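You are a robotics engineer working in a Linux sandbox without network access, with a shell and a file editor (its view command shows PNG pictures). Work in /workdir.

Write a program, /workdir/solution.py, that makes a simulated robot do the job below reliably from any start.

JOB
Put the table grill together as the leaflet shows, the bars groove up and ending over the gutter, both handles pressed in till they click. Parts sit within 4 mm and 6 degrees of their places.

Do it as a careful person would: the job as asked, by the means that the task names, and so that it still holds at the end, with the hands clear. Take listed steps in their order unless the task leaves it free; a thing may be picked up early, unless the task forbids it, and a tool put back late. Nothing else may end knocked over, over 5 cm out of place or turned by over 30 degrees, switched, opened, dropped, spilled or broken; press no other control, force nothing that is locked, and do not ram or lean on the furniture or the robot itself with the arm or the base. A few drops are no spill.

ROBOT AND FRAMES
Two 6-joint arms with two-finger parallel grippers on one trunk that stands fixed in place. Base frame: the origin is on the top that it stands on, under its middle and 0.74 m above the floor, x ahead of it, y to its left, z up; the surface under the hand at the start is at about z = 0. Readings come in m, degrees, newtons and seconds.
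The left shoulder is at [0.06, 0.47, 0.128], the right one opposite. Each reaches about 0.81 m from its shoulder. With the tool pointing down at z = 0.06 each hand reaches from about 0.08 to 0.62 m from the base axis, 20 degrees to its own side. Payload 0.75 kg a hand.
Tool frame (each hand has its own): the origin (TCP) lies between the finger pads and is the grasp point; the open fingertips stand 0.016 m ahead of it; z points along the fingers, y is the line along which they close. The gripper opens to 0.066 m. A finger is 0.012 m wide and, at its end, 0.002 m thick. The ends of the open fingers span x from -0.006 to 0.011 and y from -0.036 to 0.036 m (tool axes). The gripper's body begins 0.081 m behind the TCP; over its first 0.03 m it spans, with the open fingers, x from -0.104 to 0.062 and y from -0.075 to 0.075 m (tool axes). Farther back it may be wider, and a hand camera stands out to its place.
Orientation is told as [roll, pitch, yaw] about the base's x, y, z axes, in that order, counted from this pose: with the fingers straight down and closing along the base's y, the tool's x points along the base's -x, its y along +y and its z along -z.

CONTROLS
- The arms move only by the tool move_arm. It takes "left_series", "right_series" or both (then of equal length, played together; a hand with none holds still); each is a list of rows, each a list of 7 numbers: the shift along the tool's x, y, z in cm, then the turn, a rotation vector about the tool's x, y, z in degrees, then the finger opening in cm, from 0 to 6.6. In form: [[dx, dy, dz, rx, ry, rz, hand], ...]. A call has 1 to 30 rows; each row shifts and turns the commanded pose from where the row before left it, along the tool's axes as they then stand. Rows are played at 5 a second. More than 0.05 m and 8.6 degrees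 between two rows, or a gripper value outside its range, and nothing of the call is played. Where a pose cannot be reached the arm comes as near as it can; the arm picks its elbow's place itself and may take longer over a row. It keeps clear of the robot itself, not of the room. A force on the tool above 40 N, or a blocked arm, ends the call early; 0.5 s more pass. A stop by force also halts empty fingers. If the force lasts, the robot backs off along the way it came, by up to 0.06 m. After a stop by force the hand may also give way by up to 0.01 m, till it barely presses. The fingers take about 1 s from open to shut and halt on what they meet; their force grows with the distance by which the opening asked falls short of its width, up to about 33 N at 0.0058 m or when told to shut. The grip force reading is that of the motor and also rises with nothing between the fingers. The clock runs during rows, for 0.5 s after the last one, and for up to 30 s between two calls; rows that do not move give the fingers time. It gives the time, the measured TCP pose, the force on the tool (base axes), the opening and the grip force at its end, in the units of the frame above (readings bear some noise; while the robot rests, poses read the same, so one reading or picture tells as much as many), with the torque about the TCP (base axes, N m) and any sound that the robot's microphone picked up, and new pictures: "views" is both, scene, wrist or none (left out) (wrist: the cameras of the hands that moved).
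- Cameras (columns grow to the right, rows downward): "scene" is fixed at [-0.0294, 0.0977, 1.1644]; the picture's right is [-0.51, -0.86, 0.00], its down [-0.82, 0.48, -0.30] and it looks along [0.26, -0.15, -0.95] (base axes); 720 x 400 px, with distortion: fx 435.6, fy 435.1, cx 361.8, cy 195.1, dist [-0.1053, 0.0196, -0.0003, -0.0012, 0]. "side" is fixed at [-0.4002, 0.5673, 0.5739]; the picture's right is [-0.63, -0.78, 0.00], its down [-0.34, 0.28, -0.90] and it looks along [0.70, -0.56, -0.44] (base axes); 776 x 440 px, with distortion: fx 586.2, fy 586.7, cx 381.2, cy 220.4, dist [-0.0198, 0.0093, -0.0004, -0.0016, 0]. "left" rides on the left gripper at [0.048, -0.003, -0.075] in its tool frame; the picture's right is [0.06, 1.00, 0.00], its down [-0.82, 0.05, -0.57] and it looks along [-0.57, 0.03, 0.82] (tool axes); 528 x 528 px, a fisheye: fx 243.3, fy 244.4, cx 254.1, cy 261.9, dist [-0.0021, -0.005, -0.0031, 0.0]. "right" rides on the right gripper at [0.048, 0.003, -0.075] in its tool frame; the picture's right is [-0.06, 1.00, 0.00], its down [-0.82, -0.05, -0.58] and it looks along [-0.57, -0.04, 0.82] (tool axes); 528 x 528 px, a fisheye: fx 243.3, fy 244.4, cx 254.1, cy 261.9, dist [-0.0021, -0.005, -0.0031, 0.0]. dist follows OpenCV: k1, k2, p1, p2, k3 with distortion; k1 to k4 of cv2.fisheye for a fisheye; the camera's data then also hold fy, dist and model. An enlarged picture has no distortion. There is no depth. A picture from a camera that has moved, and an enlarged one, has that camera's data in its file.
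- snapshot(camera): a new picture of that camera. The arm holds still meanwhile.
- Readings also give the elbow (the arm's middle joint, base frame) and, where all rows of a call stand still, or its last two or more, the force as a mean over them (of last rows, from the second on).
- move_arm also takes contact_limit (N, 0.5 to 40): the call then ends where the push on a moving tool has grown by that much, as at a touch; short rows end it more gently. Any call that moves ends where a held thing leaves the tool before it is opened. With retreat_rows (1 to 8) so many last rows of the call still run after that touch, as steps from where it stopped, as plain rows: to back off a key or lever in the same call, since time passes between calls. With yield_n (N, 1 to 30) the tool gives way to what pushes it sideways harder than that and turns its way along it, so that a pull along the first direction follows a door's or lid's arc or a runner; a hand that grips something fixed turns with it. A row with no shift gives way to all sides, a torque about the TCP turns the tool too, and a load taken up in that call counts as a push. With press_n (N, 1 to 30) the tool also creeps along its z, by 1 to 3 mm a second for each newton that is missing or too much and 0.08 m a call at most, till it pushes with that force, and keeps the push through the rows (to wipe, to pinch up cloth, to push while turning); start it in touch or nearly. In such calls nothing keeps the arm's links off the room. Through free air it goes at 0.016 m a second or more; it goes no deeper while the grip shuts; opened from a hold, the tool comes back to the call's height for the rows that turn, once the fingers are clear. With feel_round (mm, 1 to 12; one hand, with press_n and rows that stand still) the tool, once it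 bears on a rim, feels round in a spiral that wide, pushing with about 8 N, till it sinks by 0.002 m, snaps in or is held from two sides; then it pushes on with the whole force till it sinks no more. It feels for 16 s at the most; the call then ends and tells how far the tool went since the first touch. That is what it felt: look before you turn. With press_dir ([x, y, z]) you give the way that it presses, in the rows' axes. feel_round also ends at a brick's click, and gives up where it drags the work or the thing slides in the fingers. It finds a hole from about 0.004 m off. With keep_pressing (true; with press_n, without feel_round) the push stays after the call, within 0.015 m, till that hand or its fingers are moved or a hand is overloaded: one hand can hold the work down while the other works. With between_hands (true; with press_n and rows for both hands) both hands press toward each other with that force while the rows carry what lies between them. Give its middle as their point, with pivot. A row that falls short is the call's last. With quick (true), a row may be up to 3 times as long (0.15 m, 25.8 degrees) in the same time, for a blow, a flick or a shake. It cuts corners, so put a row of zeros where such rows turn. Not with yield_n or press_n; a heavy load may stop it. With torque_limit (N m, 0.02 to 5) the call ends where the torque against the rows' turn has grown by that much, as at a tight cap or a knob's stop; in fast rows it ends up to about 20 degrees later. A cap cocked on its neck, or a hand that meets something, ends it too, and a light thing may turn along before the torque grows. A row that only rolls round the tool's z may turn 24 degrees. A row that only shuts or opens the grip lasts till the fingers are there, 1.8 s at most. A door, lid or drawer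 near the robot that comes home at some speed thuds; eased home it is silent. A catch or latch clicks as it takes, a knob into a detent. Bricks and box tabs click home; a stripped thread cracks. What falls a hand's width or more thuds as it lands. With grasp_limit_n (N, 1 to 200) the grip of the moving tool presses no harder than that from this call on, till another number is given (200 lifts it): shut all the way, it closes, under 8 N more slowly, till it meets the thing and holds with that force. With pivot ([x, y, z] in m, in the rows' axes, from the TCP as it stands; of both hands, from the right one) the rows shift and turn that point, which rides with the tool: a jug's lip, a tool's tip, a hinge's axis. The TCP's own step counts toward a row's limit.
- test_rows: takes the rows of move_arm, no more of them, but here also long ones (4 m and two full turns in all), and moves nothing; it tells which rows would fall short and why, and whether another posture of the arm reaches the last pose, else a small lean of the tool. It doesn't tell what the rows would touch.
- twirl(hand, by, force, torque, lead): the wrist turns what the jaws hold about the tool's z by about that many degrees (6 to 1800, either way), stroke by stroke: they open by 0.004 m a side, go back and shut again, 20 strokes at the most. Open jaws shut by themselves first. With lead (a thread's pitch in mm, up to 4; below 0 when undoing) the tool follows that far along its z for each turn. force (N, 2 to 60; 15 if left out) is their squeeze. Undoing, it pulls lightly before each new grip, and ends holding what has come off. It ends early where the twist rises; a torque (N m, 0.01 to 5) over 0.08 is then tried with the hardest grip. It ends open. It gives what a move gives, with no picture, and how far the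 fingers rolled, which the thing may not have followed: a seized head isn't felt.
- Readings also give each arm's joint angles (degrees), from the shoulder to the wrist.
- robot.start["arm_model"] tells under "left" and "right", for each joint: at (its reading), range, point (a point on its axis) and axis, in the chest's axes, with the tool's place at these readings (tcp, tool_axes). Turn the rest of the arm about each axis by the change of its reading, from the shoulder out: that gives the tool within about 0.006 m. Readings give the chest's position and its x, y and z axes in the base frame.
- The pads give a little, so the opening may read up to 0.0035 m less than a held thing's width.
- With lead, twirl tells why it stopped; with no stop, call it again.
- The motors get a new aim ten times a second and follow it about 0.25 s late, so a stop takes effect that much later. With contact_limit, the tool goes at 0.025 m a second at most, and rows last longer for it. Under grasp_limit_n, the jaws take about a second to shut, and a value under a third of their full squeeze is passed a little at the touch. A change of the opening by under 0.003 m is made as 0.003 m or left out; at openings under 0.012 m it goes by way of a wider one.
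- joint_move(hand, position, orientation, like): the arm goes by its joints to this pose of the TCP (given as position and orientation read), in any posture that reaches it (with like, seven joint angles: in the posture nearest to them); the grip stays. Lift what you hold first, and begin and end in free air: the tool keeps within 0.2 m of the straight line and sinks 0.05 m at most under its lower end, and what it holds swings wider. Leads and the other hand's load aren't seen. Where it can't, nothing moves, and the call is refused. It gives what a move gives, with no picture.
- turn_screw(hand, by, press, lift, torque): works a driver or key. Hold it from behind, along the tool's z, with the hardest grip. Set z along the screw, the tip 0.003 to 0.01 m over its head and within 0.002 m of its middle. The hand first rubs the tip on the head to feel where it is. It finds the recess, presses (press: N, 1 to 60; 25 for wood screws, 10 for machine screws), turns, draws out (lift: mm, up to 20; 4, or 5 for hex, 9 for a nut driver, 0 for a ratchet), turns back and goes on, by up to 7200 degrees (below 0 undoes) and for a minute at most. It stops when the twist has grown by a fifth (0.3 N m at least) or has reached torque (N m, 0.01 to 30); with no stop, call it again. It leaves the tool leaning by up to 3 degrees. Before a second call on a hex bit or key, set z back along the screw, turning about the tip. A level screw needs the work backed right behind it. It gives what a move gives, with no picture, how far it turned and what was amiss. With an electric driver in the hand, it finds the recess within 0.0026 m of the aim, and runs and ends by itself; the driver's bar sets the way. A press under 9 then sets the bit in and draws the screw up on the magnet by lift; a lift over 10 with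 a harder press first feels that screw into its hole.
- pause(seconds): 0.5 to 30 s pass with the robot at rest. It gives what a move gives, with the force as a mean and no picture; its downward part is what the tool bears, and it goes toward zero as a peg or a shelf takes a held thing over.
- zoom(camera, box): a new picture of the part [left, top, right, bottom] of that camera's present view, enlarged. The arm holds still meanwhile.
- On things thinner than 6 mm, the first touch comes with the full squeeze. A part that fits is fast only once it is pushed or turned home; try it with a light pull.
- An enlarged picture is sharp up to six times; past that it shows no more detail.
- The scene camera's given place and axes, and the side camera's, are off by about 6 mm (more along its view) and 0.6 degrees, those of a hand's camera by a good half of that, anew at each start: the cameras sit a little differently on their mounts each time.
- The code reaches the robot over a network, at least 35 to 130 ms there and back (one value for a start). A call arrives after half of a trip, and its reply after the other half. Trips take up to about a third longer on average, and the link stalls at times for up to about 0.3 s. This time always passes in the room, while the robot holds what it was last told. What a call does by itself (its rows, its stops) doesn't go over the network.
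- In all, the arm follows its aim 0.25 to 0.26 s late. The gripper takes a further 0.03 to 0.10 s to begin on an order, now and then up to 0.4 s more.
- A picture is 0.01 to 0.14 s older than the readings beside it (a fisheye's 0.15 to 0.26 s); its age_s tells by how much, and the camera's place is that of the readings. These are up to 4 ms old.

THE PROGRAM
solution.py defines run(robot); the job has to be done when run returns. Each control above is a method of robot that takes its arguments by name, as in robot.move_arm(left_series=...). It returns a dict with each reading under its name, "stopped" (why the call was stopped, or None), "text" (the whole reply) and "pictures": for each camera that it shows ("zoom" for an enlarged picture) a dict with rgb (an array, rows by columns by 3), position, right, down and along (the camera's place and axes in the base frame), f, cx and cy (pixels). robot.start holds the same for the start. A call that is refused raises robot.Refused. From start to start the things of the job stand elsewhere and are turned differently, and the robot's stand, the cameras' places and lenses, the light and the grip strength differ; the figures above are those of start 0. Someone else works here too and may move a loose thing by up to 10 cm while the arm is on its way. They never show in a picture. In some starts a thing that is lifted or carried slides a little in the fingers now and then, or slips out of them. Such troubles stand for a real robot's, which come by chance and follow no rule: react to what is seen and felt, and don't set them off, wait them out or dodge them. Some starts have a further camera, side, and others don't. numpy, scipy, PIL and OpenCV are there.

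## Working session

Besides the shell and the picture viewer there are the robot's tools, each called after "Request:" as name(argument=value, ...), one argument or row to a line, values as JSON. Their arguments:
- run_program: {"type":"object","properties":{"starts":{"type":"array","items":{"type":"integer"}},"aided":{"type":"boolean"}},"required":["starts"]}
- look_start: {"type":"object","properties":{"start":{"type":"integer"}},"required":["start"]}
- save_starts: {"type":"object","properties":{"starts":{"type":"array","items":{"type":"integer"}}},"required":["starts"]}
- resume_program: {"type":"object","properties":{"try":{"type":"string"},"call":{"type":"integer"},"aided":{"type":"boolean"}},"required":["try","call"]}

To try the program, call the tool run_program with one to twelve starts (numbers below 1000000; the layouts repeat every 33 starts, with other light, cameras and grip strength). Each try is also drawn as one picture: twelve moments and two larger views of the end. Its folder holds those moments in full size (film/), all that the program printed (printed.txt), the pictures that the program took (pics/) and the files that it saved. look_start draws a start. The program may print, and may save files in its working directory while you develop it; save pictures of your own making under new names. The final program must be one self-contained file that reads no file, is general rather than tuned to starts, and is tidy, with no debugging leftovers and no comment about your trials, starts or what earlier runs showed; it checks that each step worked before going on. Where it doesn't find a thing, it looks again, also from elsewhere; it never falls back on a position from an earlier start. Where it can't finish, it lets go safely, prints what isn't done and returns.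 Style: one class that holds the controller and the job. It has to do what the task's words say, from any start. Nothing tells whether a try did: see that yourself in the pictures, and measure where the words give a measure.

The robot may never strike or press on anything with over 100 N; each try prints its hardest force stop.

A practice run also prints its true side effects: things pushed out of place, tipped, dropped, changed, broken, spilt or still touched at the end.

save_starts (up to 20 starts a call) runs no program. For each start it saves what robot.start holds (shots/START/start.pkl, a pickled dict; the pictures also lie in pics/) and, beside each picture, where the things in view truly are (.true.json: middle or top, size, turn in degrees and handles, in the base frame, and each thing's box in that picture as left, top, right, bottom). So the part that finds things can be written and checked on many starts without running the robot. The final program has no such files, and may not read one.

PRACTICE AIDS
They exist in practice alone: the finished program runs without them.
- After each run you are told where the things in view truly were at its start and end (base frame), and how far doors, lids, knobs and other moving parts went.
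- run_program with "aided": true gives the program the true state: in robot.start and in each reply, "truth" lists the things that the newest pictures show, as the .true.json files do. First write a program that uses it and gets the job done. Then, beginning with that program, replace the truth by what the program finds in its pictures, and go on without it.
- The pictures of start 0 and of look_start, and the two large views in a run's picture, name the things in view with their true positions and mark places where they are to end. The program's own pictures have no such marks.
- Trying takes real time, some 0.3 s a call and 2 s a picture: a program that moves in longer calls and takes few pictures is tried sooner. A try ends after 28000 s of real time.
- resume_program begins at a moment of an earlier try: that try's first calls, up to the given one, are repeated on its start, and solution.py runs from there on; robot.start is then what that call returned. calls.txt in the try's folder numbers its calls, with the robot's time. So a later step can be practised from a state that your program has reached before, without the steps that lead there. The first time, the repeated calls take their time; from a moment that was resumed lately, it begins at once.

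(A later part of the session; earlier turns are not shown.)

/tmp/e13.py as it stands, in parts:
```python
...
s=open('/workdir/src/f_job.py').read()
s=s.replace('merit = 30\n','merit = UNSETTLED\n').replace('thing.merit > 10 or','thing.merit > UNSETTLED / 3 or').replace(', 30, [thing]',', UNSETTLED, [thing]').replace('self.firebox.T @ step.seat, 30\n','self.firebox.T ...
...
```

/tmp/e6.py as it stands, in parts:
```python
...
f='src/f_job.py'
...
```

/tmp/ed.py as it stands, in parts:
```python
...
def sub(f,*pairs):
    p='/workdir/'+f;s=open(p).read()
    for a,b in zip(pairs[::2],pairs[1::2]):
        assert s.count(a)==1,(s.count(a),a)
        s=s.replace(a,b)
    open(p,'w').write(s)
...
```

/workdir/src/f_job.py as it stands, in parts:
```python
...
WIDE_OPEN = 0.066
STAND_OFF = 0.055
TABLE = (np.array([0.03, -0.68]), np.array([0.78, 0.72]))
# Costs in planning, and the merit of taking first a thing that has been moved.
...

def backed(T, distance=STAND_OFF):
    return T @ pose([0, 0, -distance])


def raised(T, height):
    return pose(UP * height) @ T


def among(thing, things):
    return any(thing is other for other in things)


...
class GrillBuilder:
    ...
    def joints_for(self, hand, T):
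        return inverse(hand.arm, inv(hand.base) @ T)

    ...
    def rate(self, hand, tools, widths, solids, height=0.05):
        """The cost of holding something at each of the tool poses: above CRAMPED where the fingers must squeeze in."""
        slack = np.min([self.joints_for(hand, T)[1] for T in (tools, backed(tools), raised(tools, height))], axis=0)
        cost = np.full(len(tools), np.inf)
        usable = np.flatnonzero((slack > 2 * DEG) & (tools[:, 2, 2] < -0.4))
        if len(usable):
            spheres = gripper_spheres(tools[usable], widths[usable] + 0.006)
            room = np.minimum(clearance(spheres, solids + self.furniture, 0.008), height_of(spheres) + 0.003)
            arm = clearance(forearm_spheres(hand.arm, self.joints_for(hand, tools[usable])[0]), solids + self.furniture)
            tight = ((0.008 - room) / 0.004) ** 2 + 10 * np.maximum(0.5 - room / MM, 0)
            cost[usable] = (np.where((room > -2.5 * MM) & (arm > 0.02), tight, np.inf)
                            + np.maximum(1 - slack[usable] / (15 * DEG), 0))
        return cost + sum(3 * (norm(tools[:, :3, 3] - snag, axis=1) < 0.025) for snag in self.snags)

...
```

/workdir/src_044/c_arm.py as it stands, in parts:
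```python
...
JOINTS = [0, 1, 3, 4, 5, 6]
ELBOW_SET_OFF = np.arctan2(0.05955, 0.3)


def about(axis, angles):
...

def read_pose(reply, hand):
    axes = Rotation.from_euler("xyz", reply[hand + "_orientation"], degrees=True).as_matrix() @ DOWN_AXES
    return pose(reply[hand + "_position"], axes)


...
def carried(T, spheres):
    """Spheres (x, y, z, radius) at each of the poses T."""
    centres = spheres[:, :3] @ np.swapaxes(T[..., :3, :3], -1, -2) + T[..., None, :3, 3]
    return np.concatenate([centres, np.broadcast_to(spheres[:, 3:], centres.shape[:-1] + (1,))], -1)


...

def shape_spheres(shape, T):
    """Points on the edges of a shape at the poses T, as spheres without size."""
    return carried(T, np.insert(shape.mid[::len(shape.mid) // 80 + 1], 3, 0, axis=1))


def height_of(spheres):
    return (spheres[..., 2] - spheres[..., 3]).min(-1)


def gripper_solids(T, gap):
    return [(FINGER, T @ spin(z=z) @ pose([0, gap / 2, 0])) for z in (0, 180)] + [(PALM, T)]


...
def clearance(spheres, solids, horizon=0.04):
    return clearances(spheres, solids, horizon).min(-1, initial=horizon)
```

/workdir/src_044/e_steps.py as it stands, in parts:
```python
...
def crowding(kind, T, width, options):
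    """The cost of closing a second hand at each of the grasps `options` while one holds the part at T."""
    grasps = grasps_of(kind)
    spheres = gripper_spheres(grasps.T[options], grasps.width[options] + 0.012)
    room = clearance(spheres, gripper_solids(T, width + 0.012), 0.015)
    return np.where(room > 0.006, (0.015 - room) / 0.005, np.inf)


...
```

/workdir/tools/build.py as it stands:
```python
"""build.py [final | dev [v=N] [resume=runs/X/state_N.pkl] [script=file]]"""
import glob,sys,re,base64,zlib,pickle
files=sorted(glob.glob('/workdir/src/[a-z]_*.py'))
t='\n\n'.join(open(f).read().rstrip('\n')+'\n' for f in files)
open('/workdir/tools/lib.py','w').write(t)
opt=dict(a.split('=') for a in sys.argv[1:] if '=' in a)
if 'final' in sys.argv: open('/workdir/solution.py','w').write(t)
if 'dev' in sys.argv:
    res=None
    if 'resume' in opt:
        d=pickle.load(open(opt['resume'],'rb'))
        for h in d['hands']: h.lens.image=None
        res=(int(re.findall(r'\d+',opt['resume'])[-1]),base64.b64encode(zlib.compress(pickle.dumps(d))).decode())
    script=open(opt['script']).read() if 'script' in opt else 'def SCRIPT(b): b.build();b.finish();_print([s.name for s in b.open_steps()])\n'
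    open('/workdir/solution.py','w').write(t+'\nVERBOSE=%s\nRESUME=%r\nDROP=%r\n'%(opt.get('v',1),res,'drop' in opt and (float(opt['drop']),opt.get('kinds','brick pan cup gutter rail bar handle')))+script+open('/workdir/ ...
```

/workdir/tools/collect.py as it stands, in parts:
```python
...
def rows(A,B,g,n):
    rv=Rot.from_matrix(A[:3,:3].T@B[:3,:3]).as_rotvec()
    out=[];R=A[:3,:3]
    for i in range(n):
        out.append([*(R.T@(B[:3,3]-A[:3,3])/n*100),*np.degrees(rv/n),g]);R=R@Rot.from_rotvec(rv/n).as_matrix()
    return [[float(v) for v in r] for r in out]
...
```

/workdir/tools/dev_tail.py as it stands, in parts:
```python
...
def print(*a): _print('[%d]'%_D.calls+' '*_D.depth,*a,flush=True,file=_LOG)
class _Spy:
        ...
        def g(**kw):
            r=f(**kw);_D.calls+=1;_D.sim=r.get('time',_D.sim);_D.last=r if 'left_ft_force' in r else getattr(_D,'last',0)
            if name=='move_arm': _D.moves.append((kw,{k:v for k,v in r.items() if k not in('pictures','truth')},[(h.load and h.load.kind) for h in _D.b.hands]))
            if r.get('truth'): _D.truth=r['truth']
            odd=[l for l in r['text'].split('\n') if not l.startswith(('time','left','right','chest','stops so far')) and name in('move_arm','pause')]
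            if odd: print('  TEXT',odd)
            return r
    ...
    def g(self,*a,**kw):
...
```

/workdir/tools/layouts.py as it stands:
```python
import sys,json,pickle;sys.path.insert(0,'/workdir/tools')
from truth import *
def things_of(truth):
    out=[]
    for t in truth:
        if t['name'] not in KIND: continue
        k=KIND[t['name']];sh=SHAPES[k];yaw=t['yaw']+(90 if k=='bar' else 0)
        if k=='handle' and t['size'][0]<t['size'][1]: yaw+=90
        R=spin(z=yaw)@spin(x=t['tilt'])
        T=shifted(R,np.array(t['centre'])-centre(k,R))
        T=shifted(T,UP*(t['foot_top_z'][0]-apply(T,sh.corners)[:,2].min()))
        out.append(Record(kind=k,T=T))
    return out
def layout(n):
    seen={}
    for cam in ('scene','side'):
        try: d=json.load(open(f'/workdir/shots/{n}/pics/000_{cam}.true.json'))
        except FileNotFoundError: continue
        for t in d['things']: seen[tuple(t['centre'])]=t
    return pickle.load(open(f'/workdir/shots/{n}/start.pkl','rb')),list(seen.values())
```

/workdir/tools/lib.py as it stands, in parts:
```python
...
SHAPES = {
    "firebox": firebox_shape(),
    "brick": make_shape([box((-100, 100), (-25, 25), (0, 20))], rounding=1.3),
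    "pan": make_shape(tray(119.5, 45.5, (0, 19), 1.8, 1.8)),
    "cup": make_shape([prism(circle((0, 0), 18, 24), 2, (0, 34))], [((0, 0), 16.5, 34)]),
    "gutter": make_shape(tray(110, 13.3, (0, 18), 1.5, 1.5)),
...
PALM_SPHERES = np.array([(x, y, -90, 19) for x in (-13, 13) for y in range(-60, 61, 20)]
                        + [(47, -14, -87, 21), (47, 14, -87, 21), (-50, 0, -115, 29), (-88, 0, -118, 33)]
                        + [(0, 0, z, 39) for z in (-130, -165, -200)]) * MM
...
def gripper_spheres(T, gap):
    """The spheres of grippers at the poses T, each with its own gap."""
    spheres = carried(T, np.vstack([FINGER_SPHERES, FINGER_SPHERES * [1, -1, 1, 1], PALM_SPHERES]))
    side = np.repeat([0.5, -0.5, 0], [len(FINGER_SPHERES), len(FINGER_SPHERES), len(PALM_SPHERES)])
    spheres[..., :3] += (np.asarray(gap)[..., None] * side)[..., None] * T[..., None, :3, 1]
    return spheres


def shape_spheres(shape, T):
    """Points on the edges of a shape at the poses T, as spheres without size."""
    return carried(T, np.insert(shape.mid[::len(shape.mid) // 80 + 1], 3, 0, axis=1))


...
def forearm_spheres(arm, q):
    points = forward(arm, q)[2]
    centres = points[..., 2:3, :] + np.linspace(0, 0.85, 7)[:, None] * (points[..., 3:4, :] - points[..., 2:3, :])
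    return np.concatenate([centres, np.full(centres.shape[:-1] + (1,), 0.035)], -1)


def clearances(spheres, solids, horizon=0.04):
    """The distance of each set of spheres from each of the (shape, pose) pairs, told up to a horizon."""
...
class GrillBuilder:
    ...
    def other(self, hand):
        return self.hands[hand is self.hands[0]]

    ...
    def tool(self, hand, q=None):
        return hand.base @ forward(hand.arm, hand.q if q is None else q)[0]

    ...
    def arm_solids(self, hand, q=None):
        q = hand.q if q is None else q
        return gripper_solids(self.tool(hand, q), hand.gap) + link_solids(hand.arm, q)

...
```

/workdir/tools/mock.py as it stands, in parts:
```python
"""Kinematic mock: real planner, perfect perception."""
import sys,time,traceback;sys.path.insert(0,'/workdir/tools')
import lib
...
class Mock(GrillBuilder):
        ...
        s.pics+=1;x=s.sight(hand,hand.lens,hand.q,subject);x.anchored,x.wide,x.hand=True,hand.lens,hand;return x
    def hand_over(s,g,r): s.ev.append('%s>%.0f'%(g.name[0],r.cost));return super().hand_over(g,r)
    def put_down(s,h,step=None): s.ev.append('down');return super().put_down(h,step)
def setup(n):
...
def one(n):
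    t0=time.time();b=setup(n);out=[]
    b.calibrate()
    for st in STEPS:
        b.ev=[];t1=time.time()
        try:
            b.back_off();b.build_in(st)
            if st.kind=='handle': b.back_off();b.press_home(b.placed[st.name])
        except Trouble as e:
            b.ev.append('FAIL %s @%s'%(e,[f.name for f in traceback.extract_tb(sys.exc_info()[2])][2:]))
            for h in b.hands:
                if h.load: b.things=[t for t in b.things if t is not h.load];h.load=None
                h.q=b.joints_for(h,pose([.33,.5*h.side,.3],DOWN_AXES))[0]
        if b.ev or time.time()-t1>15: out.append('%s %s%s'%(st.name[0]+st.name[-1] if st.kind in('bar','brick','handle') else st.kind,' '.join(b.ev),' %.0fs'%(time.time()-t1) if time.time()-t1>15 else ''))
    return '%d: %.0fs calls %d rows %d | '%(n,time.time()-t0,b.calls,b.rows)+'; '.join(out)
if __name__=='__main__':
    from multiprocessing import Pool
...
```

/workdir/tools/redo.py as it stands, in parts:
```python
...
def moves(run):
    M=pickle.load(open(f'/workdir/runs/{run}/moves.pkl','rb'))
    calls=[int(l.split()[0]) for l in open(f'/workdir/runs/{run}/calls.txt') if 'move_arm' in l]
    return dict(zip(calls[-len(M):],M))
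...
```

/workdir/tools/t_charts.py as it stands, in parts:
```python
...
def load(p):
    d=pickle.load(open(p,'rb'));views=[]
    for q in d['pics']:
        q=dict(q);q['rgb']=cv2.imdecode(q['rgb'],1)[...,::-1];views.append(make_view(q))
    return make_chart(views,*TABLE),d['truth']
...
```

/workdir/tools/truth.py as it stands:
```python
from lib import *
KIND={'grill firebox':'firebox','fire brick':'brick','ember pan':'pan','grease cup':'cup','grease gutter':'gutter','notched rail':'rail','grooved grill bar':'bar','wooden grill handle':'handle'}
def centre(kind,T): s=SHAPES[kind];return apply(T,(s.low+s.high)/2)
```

```bash
cd /workdir && cat > tools/audit.py <<'EOF'
"""Mock runs that list moves in which the hand's body (P), fingers (F) or forearm (A) go into something."""
import sys,traceback;sys.path.insert(0,'/workdir/tools')
import mock,lib
from mock import *
base=Mock.play
def play(s,hand,path,still=0,**kw):
    if len(path):
        q=np.array(path);T=s.tool(hand,q);g=gripper_spheres(T,max(hand.gap,hand.opening));n=len(PALM_SPHERES)
        names=[f.name for f in traceback.extract_stack()];names=[x for x in names[names.index('one')+1:] if x not in('play','follow','build_in','hand_over','put_down') or x=='put_down']
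        things=[t for t in s.things if t is not hand.load and t is not s.other(hand).load]
        sol=[(SHAPES[t.kind],t.T) for t in things]+s.furniture+s.arm_solids(s.other(hand));kinds=[t.kind for t in things]+['mast','foot','foot']+['arm']*5
        sets=[('P',g[:,-n:],.002),('F',g[:,:-n],-.003),('A',forearm_spheres(hand.arm,q),.005)]
        if hand.load and 'travel' not in names[-1:] and names[0]=='pick': sets.append(('L',shape_spheres(SHAPES[hand.load.kind],T@hand.hold),-.003))
        for tag,sp,lim in sets:
            r=clearances(sp,sol).min(0)
            if r.min()<lim: s.ev.append('[%s %s %s %.0f]'%('.'.join(names),tag,kinds[r.argmin()],r.min()*1e3))
    return base(s,hand,path,still,**kw)
Mock.play=play
def job(n):
    o=mock.one(n);head,rest=o.split('|',1)
    return head+'| '+'; '.join(x for x in rest.split('; ') if '[' in x or 'FAIL' in x)+' || hand-overs %d, put-downs %d'%(o.count('>'),o.count('down')-o.count('put_down'))
if __name__=='__main__':
    from multiprocessing import Pool
    with Pool(2) as p:
        for o in p.imap(job,[int(a) for a in sys.argv[1:]]): print(o[:700],flush=True)
EOF
python3 tools/build.py && (OMP_NUM_THREADS=1 timeout 550 python3 tools/audit.py 0 1 2 3 2>&1 | tail -20)
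```

```text
0: 27s calls 440 rows 3996 |  rail l>7 [reach_for.glide P arm -2]; h2 r>10 [press_home.sink.glide F handle -3] [press_home F handle -3] || hand-overs 3, put-downs 0
1: 32s calls 448 rows 4109 | h1 [press_home.sink.glide F handle -3] [press_home F handle -3] || hand-overs 1, put-downs 2
2: 25s calls 448 rows 4051 |  gutter r>10 [let_go.withdraw P arm 1] || hand-overs 4, put-downs 0
3: 33s calls 423 rows 3712 |  || hand-overs 1, put-downs 1
```

```bash
cd /workdir && (OMP_NUM_THREADS=1 timeout 570 python3 tools/audit.py $(seq 4 32) 2>&1 | sed 's/\[press_home[a-z.]* F handle -[0-9]\] \?//g' | tail -40)
```

```text
4: 28s calls 423 rows 3765 |  || hand-overs 2, put-downs 0
5: 33s calls 474 rows 4565 |  b2 [pick.reach_for.glide P firebox 1] [pick.glide P firebox 1]; gutter [pick.glide L handle -3]; b6 [pick.reach_for.travel P firebox -7] [pick.reach_for.glide P firebox -8]; h1 [pick.reach_for.travel P bar -0] [pick.reach_for.glide P bar 0] r>10 || hand-overs 4, put-downs 0
6: 30s calls 453 rows 4159 | gutter [pick.glide L handle -6] || hand-overs 4, put-downs 0
7: 27s calls 450 rows 4221 |  || hand-overs 4, put-downs 0
8: 26s calls 440 rows 3957 |  || hand-overs 3, put-downs 0
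9: 31s calls 460 rows 4192 | h1 l>6 || hand-overs 2, put-downs 2
10: 27s calls 443 rows 3960 |  || hand-overs 4, put-downs 0
11: 28s calls 456 rows 4255 |  || hand-overs 4, put-downs 0
12: 20s calls 398 rows 3537 |  h2 || hand-overs 0, put-downs 0
13: 23s calls 418 rows 3808 |  || hand-overs 1, put-downs 0
14: 26s calls 429 rows 3908 |  || hand-overs 2, put-downs 0
15: 25s calls 440 rows 4107 |  || hand-overs 2, put-downs 0
16: 25s calls 417 rows 3846 | h2 [pick.glide P bar 2] || hand-overs 1, put-downs 0
17: 28s calls 421 rows 3810 |  || hand-overs 2, put-downs 0
18: 27s calls 446 rows 4214 |  || hand-overs 3, put-downs 0
19: 24s calls 444 rows 4093 | b2 [pick.reach_for.glide P firebox 2] r>9 || hand-overs 3, put-downs 0
20: 25s calls 443 rows 4030 | h1 l>6 || hand-overs 3, put-downs 0
21: 31s calls 477 rows 4409 | b6 [pick.reach_for.glide P bar 2] [pick.glide P bar 1] l>10 || hand-overs 4, put-downs 1
22: 27s calls 448 rows 4134 | b5 [pick.glide P bar 1] l>10 [reach_for.travel P arm -5] [reach_for.glide P arm -6]; b6 l>14 [reach_for.travel P arm 1] [reach_for.glide P arm -6] || hand-overs 3, put-downs 0
23: 27s calls 415 rows 3664 |  || hand-overs 1, put-downs 0
24: 27s calls 442 rows 4091 |  || hand-overs 3, put-downs 0
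25: 29s calls 444 rows 4052 |  || hand-overs 1, put-downs 1
26: 27s calls 422 rows 3900 |  || hand-overs 1, put-downs 0
27: 25s calls 429 rows 3904 |  || hand-overs 2, put-downs 0
28: 23s calls 417 rows 3875 |  || hand-overs 1, put-downs 0
29: 26s calls 445 rows 4159 |  b2 [pick.reach_for.glide P firebox 2]; b6 l>12 [reach_for.glide P arm -1] [let_go.withdraw P arm 0] || hand-overs 3, put-downs 0
30: 23s calls 453 rows 4204 |  || hand-overs 3, put-downs 0
31: 24s calls 414 rows 3632 |  || hand-overs 2, put-downs 0
32: 26s calls 428 rows 3898 |  rail l>7 [reach_for.travel P arm -1] [reach_for.glide P arm -7]; b4 [pick.reach_for.travel P firebox -19] [pick.reach_for.glide P firebox -20] [pick.reach_for.glide P firebox -6] || hand-overs 2, put-downs 0
```

```bash
cd /workdir && sed -n 22,32p src/f_job.py && python3 - <<'EOF'
import sys;sys.path.insert(0,'tools')
from ed import *
t=open('src/f_job.py').read()
a=t.index('def backed(');b=t.index('def among(')
moved=t[a:b]
open('src/f_job.py','w').write((t[:a]+t[b:]).replace('STAND_OFF = 0.055\n',''))
sub('src/c_arm.py','ELBOW_SET_OFF = np.arctan2(0.05955, 0.3)\n','ELBOW_SET_OFF = np.arctan2(0.05955, 0.3)\nSTAND_OFF = 0.055\n')
sub('src/c_arm.py','def read_pose(',moved+'def read_pose(')
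sub('src/c_arm.py','def shape_spheres(','''def wake_spheres(T, *ends):
    """The spheres that a gripper's body passes through between the poses T and each of these others."""
    return np.concatenate([carried(T + (end - T) * k / 3, PALM_SPHERES) for end in ends for k in (1, 2, 3)], -2)


def shape_spheres(''')
sub('src/e_steps.py','''    spheres = gripper_spheres(grasps.T[options], grasps.width[options] + 0.012)
    room = clearance(spheres, gripper_solids(T, width + 0.012), 0.015)
''','''    tools, holder = grasps.T[options], gripper_solids(T, width + 0.012)
    room = np.minimum(clearance(gripper_spheres(tools, grasps.width[options] + 0.012), holder, 0.015),
                      clearance(wake_spheres(tools, backed(tools)), holder, 0.015) + 0.003)
''')
sub('src/f_job.py','''            spheres = gripper_spheres(tools[usable], widths[usable] + 0.006)
            room = np.minimum(clearance(spheres, solids + self.furniture, 0.008), height_of(spheres) + 0.003)
            arm = clearance(forearm_spheres(hand.arm, self.joints_for(hand, tools[usable])[0]), solids + self.furniture)
''','''            T, solids = tools[usable], solids + self.furniture
            spheres, wake = gripper_spheres(T, widths[usable] + 0.006), wake_spheres(T, backed(T), raised(T, height))
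            room = np.min([clearance(spheres, solids, 0.008), clearance(wake, solids, 0.008),
                           height_of(spheres) + 0.003], axis=0)
            arm = clearance(forearm_spheres(hand.arm, self.joints_for(hand, T)[0]), solids)
''')
EOF
diff -r src_044 src | head -80; python3 tools/build.py; (OMP_NUM_THREADS=1 timeout 570 python3 tools/audit.py $(seq 0 32) 2>&1 | sed 's/\[press_home[a-z.]* F handle -[0-9]\] \?//g' | tail -40)
```

```text
def backed(T, distance=STAND_OFF):
    return T @ pose([0, 0, -distance])


def raised(T, height):
    return pose(UP * height) @ T


def among(thing, things):
diff -r src_044/c_arm.py src/c_arm.py
5a6
> STAND_OFF = 0.055
19a21,28
> def backed(T, distance=STAND_OFF):
>     return T @ pose([0, 0, -distance])
> 
> 
> def raised(T, height):
>     return pose(UP * height) @ T
> 
> 
124a134,138
> 
> 
> def wake_spheres(T, *ends):
>     """The spheres that a gripper's body passes through between the poses T and each of these others."""
>     return np.concatenate([carried(T + (end - T) * k / 3, PALM_SPHERES) for end in ends for k in (1, 2, 3)], -2)
diff -r src_044/e_steps.py src/e_steps.py
86,87c86,88
<     spheres = gripper_spheres(grasps.T[options], grasps.width[options] + 0.012)
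<     room = clearance(spheres, gripper_solids(T, width + 0.012), 0.015)
---
>     tools, holder = grasps.T[options], gripper_solids(T, width + 0.012)
>     room = np.minimum(clearance(gripper_spheres(tools, grasps.width[options] + 0.012), holder, 0.015),
>                       clearance(wake_spheres(tools, backed(tools)), holder, 0.015) + 0.003)
diff -r src_044/f_job.py src/f_job.py
8d7
< STAND_OFF = 0.055
24,31d22
< def backed(T, distance=STAND_OFF):
<     return T @ pose([0, 0, -distance])
< 
< 
< def raised(T, height):
<     return pose(UP * height) @ T
< 
< 
612,614c603,607
<             spheres = gripper_spheres(tools[usable], widths[usable] + 0.006)
<             room = np.minimum(clearance(spheres, solids + self.furniture, 0.008), height_of(spheres) + 0.003)
<             arm = clearance(forearm_spheres(hand.arm, self.joints_for(hand, tools[usable])[0]), solids + self.furniture)
---
>             T, solids = tools[usable], solids + self.furniture
>             spheres, wake = gripper_spheres(T, widths[usable] + 0.006), wake_spheres(T, backed(T), raised(T, height))
>             room = np.min([clearance(spheres, solids, 0.008), clearance(wake, solids, 0.008),
>                            height_of(spheres) + 0.003], axis=0)
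>             arm = clearance(forearm_spheres(hand.arm, self.joints_for(hand, T)[0]), solids)
0: 28s calls 440 rows 4028 |  || hand-overs 3, put-downs 0
1: 35s calls 452 rows 4100 | gutter down [put_down.put_down.sink.glide P firebox 2] [put_down.put_down P firebox 2]; h1 || hand-overs 1, put-downs 2
2: 27s calls 449 rows 4067 |  gutter r>10 [let_go.withdraw P arm 1] || hand-overs 4, put-downs 0
3: 37s calls 423 rows 3712 |  || hand-overs 1, put-downs 1
4: 29s calls 423 rows 3765 |  || hand-overs 2, put-downs 0
5: 37s calls 465 rows 4402 |  b2 [pick.reach_for.glide P firebox 1] [pick.glide P firebox 1]; gutter [pick.glide L handle -3] || hand-overs 4, put-downs 0
6: 30s calls 453 rows 4159 | gutter [pick.glide L handle -6] || hand-overs 4, put-downs 0
7: 27s calls 451 rows 4214 |  || hand-overs 4, put-downs 0
8: 27s calls 440 rows 3937 |  || hand-overs 3, put-downs 0
9: 33s calls 460 rows 4192 | h1 l>6 || hand-overs 2, put-downs 2
10: 28s calls 447 rows 4081 |  || hand-overs 4, put-downs 0
11: 32s calls 460 rows 4317 |  || hand-overs 4, put-downs 0
12: 22s calls 398 rows 3537 |  h2 || hand-overs 0, put-downs 0
13: 27s calls 418 rows 3808 |  || hand-overs 1, put-downs 0
14: 30s calls 429 rows 3908 |  || hand-overs 2, put-downs 0
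15: 29s calls 437 rows 4073 |  || hand-overs 2, put-downs 0
16: 27s calls 420 rows 3872 | h2 [pick.glide P bar 2] || hand-overs 1, put-downs 0
17: 27s calls 418 rows 3773 |  || hand-overs 2, put-downs 0
18: 29s calls 443 rows 4180 |  || hand-overs 3, put-downs 0
19: 25s calls 451 rows 4233 | b2 [pick.reach_for.glide P firebox 2] r>9 || hand-overs 3, put-downs 0
20: 26s calls 439 rows 3950 | h1 l>6 || hand-overs 3, put-downs 0
21: 34s calls 480 rows 4445 | b6 [pick.reach_for.glide P bar 2] [pick.glide P bar 1] l>10 || hand-overs 4, put-downs 1
22: 30s calls 446 rows 4144 | b5 [pick.glide P bar 1] l>11 || hand-overs 3, put-downs 0
23: 30s calls 415 rows 3664 |  || hand-overs 1, put-downs 0
24: 29s calls 436 rows 4014 |  || hand-overs 3, put-downs 0
25: 31s calls 444 rows 4052 |  || hand-overs 1, put-downs 1
26: 29s calls 422 rows 3911 |  || hand-overs 1, put-downs 0
27: 27s calls 430 rows 3914 |  || hand-overs 2, put-downs 0
28: 26s calls 420 rows 3908 |  || hand-overs 1, put-downs 0
29: 28s calls 439 rows 4067 |  b2 [pick.reach_for.glide P firebox 2] || hand-overs 3, put-downs 0
30: 24s calls 445 rows 4022 |  || hand-overs 3, put-downs 0
31: 24s calls 422 rows 3823 |  || hand-overs 2, put-downs 0
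32: 26s calls 420 rows 3705 |  || hand-overs 2, put-downs 0
```

```bash
cd /workdir && grep -n -i "brick 1:" runs/045_start147/dev.txt | head; n=$(grep -n -i "brick 1:.*stop" runs/045_start147/dev.txt | head -1 | cut -d: -f1); sed -n "$((n-28)),$((n+4))p" runs/045_start147/dev.txt | cut -c1-260; python3 - <<'EOF'
import sys;sys.path.insert(0,'/workdir/tools')
from layouts import *
s,tr=layout(15)
for t in things_of(tr):
    if t.kind in('firebox','brick','pan'): print(t.kind,t.T[:3,3].round(3),np.degrees(np.arctan2(t.T[1,0],t.T[0,0])).round(1))
EOF
```

```text
11:[61] brick 1: stopped in row 8 (right hand): the force on the tool passed its limit at 52 N (the readings are from after the stop); the commanded pose is now the measured one
23:[99] brick 1: the brick does not sit right
firebox [ 0.347 -0.041  0.   ] -86.0
brick [ 0.241 -0.252  0.   ] -173.0
brick [ 0.26  -0.338  0.   ] 3.0
pan [ 0.289 -0.509  0.   ] -49.0sed: invalid option -- '1'
Usage: sed [OPTION]... {script-only-if-no-other-script} [input-file]...

  -n, --quiet, --silent
                 suppress automatic printing of pattern space
      --debug
                 annotate program execution
  -e script, --expression=script
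                 add the script to the commands to be executed
  -f script-file, --file=script-file
                 add the contents of script-file to the commands to be executed
  --follow-symlinks
                 follow symlinks when processing in place
  -i[SUFFIX], --in-place[=SUFFIX]
                 edit files in place (makes backup if SUFFIX supplied)
  -l N, --line-length=N
                 specify the desired line-wrap length for the 'l' command
  --posix
                 disable all GNU extensions.
  -E, -r, --regexp-extended
                 use extended regular expressions in the script
                 (for portability use POSIX -E).
  -s, --separate
                 consider files as separate rather than as a single,
                 continuous long stream.
      --sandbox
                 operate in sandbox mode (disable e/r/w commands).
  -u, --unbuffered
                 load minimal amounts of data from the input files and flush
                 the output buffers more often
  -z, --null-data
                 separate lines by NUL characters
      --help     display this help and exit
      --version  output version information and exit

If no -e, --expression, -f, or --file option is given, then the first
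non-option argument is taken as the sed script to interpret.  All
remaining arguments are names of input files; if no input files are
specified, then the standard input is read.

GNU sed home page: <https://www.gnu.org/software/sed/>.
General help using GNU software: <https://www.gnu.org/gethelp/>.
```

```bash
cd /workdir && sed -n 1,26p runs/045_start147/dev.txt | cut -c1-300; sed -n 40,66p runs/045_start147/calls.txt | tr '\n' ';'; ls runs/045_start147 | head -20; ls runs/045_start147/pics | head -60 | grep -v json | tr '\n' ' '
```

```text
[0] take_stock 
[53]    fit <genexpr>/firebox n=1 sup 0.76/0.76 firm 0.74 cnt 647 d [ 0.  0. -0.] [-0. -0. -0.]   others [0.79, 0.77, 0.77, 0.76, 0.76, 0.75]
[53]  calibrate  [array([-0.3, -0.2,  0.2,  1.7, -0.5, -0.2]), array([ 0.6, -0.4,  0.3, -2.6, -0.4,  0.8])] t=131
[53] take_stock  bar:0.44 n=20 saved t=132 real 223
[53] pick brick 1
[57]    fit refit/brick n=2 sup 0.88/0.88/0.85 firm 0.86 cnt 147 d [1.1 1.2 0.6] [ 2.5 -0.2  0.1]   others 
[57]  plan_pick brick brick 1 right cost 2.2 at [ 0.  0. 23.] z [ 0. -0. -1.]
[60]    fit reach_for/brick n=1 sup 0.92/0.90 firm 0.87 cnt 50 d [-0.2  0.  -0.9] [ 0.3 -0.6  0.1]   others 
[61]    TEXT ['stopped in row 8 (right hand): the force on the tool passed its limit at 52 N (the readings are from after the stop); the commanded pose is now the measured one']
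[61]  TROUBLE stopped in row 8 (right hand): the force on the tool passed its limit at 52 N (the readings are from after the stop); the commanded pose is now the measured one  ['reach_for', 'glide', '_follow2', 'follow', '_play2', 'play', 'send']
[61] brick 1: stopped in row 8 (right hand): the force on the tool passed its limit at 52 N (the readings are from after the stop); the commanded pose is now the measured one
[62] pick brick 1
[67]    fit refit/brick n=2 sup 0.86/0.80/0.89 firm 0.65 cnt 135 d [-0.   0.5  0.3] [-0.2  0.  -0. ]   others [0.86, 0.86, 0.86, 0.86, 0.78, 0.76]
[67]  plan_pick brick brick 1 right cost 3.3 at [ 0.  0. 23.] z [ 0. -0. -1.]
[71]    fit reach_for/brick n=1 sup 0.89/0.87 firm 0.84 cnt 50 d [-0.1 -0.2 -0.6] [-0.1  0.6 -0.1]   others 
[73]  close_on right brick gap 49.7
[74] install right brick 1
[81]    fit weigh/brick n=2 sup 0.82/0.79/0.81 firm 0.59 cnt 103 d [-1.  -0.1 -5.9] [ 1.2 -0.1 -0.4]   others [0.82, 0.82]
[87]  sink right 2.9
[92]  sink right 2.5
[99]    fit seen_at_seat/brick n=2 sup 0.93/0.87/0.93 firm 0.88 cnt 115 d [-0.8  4.2  2.1] [ 1.2  1.9 -0.3]   others 
[99]  TROUBLE the brick does not sit right  ['verify']
[99] brick 1: the brick does not sit right
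[100] pick brick 1
[111]    fit refit/brick n=4 sup 0.62/0.49/0.79/0.51/0.70 firm 0.60 cnt 213 d [-4.8 -0.2  4.2] [  3.4 -32.1  -0.6]   others [0.7, 0.67, 0.66, 0.65, 0.65, 0.65]
[111]  plan_pick brick brick 1 right cost 16.5 at [ 1.4 -3.5 -8.9] z [-0.2  0.2  1. ]
40 101.7 s snapshot;41 105.6 s move_arm;42 105.7 s snapshot;43 110.2 s move_arm;44 110.3 s snapshot;45 115.2 s move_arm;46 115.4 s snapshot;47 119.7 s move_arm;48 119.8 s snapshot;49 123.0 s move_arm;50 123.2 s snapshot;51 126.5 s move_arm;52 126.7 s snapshot;53 131.8 s move_arm;54 136.0 s move_arm;55 136.1 s snapshot;56 138.6 s move_arm;57 138.7 s snapshot;58 141.8 s move_arm;59 142.0 s snapshot;60 143.9 s move_arm;61 146.1 s move_arm;62 149.2 s move_arm;63 152.6 s move_arm;64 152.7 s snapshot;65 152.9 s zoom;66 157.5 s move_arm;calls.txt
charts.pkl
dev.txt
dump.pkl
film
film.png
moves.pkl
o0053_<genexpr>_firebox.jpg
o0057_refit_brick.jpg
o0060_reach_for_brick.jpg
o0067_refit_brick.jpg
o0071_reach_for_brick.jpg
o0081_weigh_brick.jpg
o0099_seen_at_seat_brick.jpg
o0111_refit_brick.jpg
o0115_reach_for_brick.jpg
o0128_weigh_brick.jpg
o0141_seen_at_seat_brick.jpg
o0151_refit_brick.jpg
o0182_refit_brick.jpg
000_left.png 000_right.png 000_scene.png 000_side.png 007_scene.png 008_zoom.png 009_zoom.png 010_zoom.png 011_zoom.png 012_zoom.png 013_zoom.png 014_zoom.png 015_zoom.png 016_zoom.png 017_zoom.png 021_left.png 025_left.png 028_left.png 031_left.png 033_left.png 036_left.png 038_left.png 041_left.png 048_right.png 051_right.png 053_right.png 056_right.png 058_right.png 061_right.png 063_right.png 
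```

```bash
cd /workdir && grep -n "moves" tools/dev_tail.py | head; python3 - <<'EOF'
import pickle,sys,numpy as np
sys.path.insert(0,'/workdir/tools');np.set_printoptions(precision=4,suppress=True,linewidth=220)
m=pickle.load(open('/workdir/runs/045_start147/moves.pkl','rb'))
print(type(m),len(m),type(m[0]))
for x in m:
    n=x[0] if not isinstance(x,dict) else x.get('n')
    if isinstance(n,int) and (57<=n<=62 or 69<=n<=74): print(x)
EOF
```

```text
6:_D = Record(calls=0, t0=time.time(), b=None, n=0, truth=[], sim=0, depth=0, log=[], moves=[])
22:            if name=='move_arm': _D.moves.append((kw,{k:v for k,v in r.items() if k not in('pictures','truth')},[(h.load and h.load.kind) for h in _D.b.hands]))
153:    pickle.dump(_D.moves,open('moves.pkl','wb'))
<class 'list'> 700 <class 'tuple'>
```

```bash
cd /workdir && python3 - <<'EOF'
import pickle,sys,numpy as np
np.set_printoptions(precision=3,suppress=True,linewidth=220)
m=pickle.load(open('/workdir/runs/045_start147/moves.pkl','rb'))
k=next(i for i,x in enumerate(m) if x[1]['stopped'])
for i in list(range(k-3,k+2))+list(range(k+5,k+10)):
    kw,r,l=m[i];rows=np.array(kw.get('right_series',[[0]*7]))
    print(i,r['time'],'n',len(rows),'sum',rows[:,:6].sum(0),'open',rows[-1,6],'|',r['right_position'],r['right_orientation'],r['right_ft_force'],r['right_moment'],r['right_finger_gap'])
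print(np.array(m[k][0]['right_series']));print(m[k][1]['text'][:600])
EOF
python3 - <<'EOF'
import cv2,numpy as np
d='/workdir/runs/045_start147/'
ims=[cv2.resize(cv2.imread(d+f),(528,528)) for f in('o0060_reach_for_brick.jpg','o0071_reach_for_brick.jpg')]
cv2.imwrite('/tmp/r147.png',np.hstack(ims))
EOF
```

```text
27 138.6 n 8 sum [-1.898  1.004  1.548  7.556  7.592 15.307] open 6.6 | [0.2794, -0.2722, 0.0855] [19.6, 15.9, 5.8] [-2.0, -1.4, -0.2] [0.02, -0.04, 0.02] 0.0659
28 141.8 n 10 sum [  4.218   2.226   2.235  18.645 -13.921  -2.704] open 6.6 | [0.2389, -0.251, 0.0788] [1.1, 1.0, 5.8] [0.9, 0.1, 1.0] [-0.02, 0.03, 0.08] 0.0659
29 143.9 n 6 sum [ 0.111 -0.04   3.234 -0.485  0.038 -0.358] open 6.6 | [0.2378, -0.2511, 0.0469] [1.5, 0.8, 6.1] [-0.2, 0.1, 1.0] [-0.04, 0.04, -0.03] 0.0659
30 146.1 n 8 sum [-0.341 -0.358  2.446  0.366 -0.212  1.047] open 6.6 | [0.2393, -0.2491, 0.0371] [2.0, 0.3, 6.1] [0.3, 0.5, 0.3] [-0.04, 0.0, -0.02] 0.0659
31 149.2 n 12 sum [-0.024  0.438 -6.469 -0.749 -0.374 -0.434] open 6.6 | [0.2359, -0.2508, 0.095] [1.9, 1.0, 6.4] [0.0, -0.1, -1.7] [0.0, -0.03, -0.01] 0.0659
35 169.2 n 23 sum [   0.177   -0.861    0.958   -3.321   -3.02  -121.632] open 6.6 | [0.2562, -0.3368, 0.077] [-1.6, -1.5, -178.2] [-1.2, -0.6, -0.8] [0.03, 0.06, -0.05] 0.0659
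36 171.2 n 6 sum [-0.086  0.317  3.404 -0.302 -0.854  0.193] open 6.6 | [0.2595, -0.3358, 0.0472] [-1.6, -1.4, -177.7] [0.7, 0.2, 1.6] [-0.02, 0.03, 0.0] 0.0659
37 173.5 n 8 sum [ 0.008  0.144  2.464 -0.056 -0.157  1.021] open 6.6 | [0.2586, -0.3367, 0.0217] [-1.6, -1.8, -178.4] [-0.4, 0.3, 0.5] [-0.03, 0.0, 0.04] 0.0659
38 175.1 n 3 sum [0. 0. 0. 0. 0. 0.] open 0.0 | [0.2588, -0.3366, 0.0214] [-1.6, -1.7, -178.4] [-2.2, 1.0, 3.4] [0.19, -0.23, 0.12] 0.0497
39 177.8 n 10 sum [ 0.315 -0.647 -5.834  1.264  1.313 -0.5  ] open 0.0 | [0.2563, -0.3372, 0.071] [-2.0, -2.2, -178.3] [-1.1, 1.3, -4.9] [0.04, -0.05, -0.05] 0.0497
[[-0.005 -0.004  0.136  0.009 -0.     0.009  6.6  ]
 [-0.008 -0.01   0.273  0.018 -0.001  0.017  6.6  ]
 [-0.013 -0.014  0.409  0.028 -0.002  0.357  6.6  ]
 [-0.069 -0.075  0.409  0.203 -0.164 -0.184  6.6  ]
 [-0.011 -0.012  0.409  0.026  0.     0.158  6.6  ]
 [-0.011 -0.012  0.409  0.026 -0.     0.021  6.6  ]
 [-0.021 -0.023  0.272  0.06  -0.04   0.076  6.6  ]
 [-0.204 -0.207  0.13  -0.005 -0.005  0.594  6.6  ]]
time: 146.1
left_position: [0.3252, 0.4934, 0.3005]
left_orientation: [-2.6, -0.6, -0.2]
left_ft_force: [0.6, 0.4, 0.8]
left_moment: [0.02, 0.06, -0.01]
left_finger_gap: 0.0659
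left_grip_force: 0.2
left_joint angles: [-7.0, -16.4, 0.0, 93.4, 2.7, 102.7, -6.6]
left_elbow: [0.0332, 0.4671, 0.433]
right_position: [0.2393, -0.2491, 0.0371]
right_orientation: [2.0, 0.3, 6.1]
right_ft_force: [0.3, 0.5, 0.3]
right_moment: [-0.04, 0.0, -0.02]
right_finger_gap: 0.0659
right_grip_force: 0.0
right_joint angles: [49.8, -1.7, 0.0, 131.7, 2.3, 48.8, 42.1]
right_elbow: [0.0929, -0.431, 0.4301]
right joints a
```

```bash
cd /workdir && sed -n 27,50p runs/045_start147/dev.txt | cut -c1-200; python3 - <<'EOF'
import pickle,sys,numpy as np
m=pickle.load(open('/workdir/runs/045_start147/moves.pkl','rb'))
for i in range(1,200):
    if m[i][2][1]=='brick' and m[i-1][2][1] is None: print(i,m[i-1][1]['time'],m[i-1][1]['right_position'],m[i-1][1]['right_orientation'])
EOF
```

```text
[115]    fit reach_for/brick n=1 sup 0.98/0.96 firm 0.89 cnt 69 d [ 0.   0.5 -0.2] [0.4 1.3 0.1]   others 
[120]  close_on right brick gap 51.5
[121] install right brick 1
[128]    fit weigh/brick n=2 sup 0.82/0.84/0.77 firm 0.78 cnt 87 d [-0.1 -0.3  0.7] [ 0.8 -0.1 -0.5]   others [0.82, 0.82]
[135]  sink right 0.1
[141]    fit seen_at_seat/brick n=2 sup 0.92/0.89/0.89 firm 0.72 cnt 85 d [-0.3  1.5 -0.8] [0.1 2.4 0.1]   others 
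[141]  verify brick 1 brick off seat [-1.6 -0.2 -0.8] [-2.4  0.3  0.1]
[141] build_in brick 1 saved t=304 real 434
[141] pick brick 2
[151]    fit refit/brick n=2 sup 0.55/0.59/0.49 firm 0.30 cnt 122 d [0.  0.1 0. ] [-0. -0. -0.]   others [0.63, 0.62, 0.59, 0.59, 0.59, 0.58]
[151]  TROUBLE the brick is not where it was seen  ['inspect']
[151] brick 2: the brick is not where it was seen
[151] take_stock 
[171]  check_grill 
[178] take_stock  han:0.54 bri:0.77! bar:0.45 n=20 saved t=400 real 557
[178] pick brick 2
[182]    fit refit/brick n=2 sup 0.84/0.82/0.84 firm 0.82 cnt 147 d [0.8 1.6 0.7] [ 2.5 -0.3 -0.1]   others [0.84, 0.84, 0.84, 0.53, 0.5, 0.48]
[182]  plan_pick brick brick 2 right cost 2.7 at [ 0.  0. 23.] z [ 0. -0. -1.]
[186]    fit reach_for/brick n=1 sup 0.83/0.81 firm 0.63 cnt 50 d [ 0.   0.1 -1.2] [ 0.  -0.3  0. ]   others 
[192]  close_on right brick gap 49.7
[193] install right brick 2
[198]    fit weigh/brick n=2 sup 0.83/0.78/0.84 firm 0.64 cnt 92 d [-0.9 -0.5  1.2] [ 0.4 -0.1  0.1]   others [0.83, 0.83]
[205]  sink right 2.4
[212]  sink right -0.6
39 175.1 [0.2588, -0.3366, 0.0214] [-1.6, -1.7, -178.4]
74 263.6 [0.3161, -0.0404, 0.0667] [15.0, -13.5, 90.2]
119 426.3 [0.1884, -0.2423, 0.0216] [-1.0, -1.3, -174.9]
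```

View /tmp/r147.png

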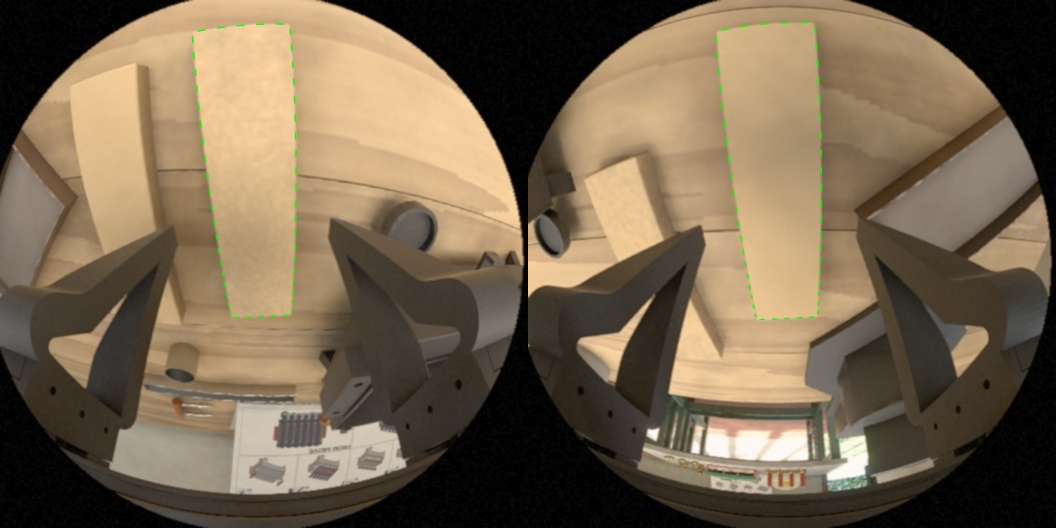

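```bash
cd /workdir && python3 tools/build.py final && python3 tools/lint.py && cp solution.py tools/final_048.py && rm -rf src_048 && cp -r src src_048; OMP_NUM_THREADS=1 python3 - <<'EOF'
import sys,resource;sys.path.insert(0,'/workdir/tools')
import mock
print(mock.one(1)[:200]);print('peak MB',resource.getrusage(resource.RUSAGE_SELF).ru_maxrss/1024)
EOF
```

```text
unread attrs set()
unused globals []
2259 lines; over 120: 0 over 125: 0 max 120
no docstring: []
1: 33s calls 452 rows 4100 | cup down; gutter down; h2 l>7
peak MB 253.79296875
```

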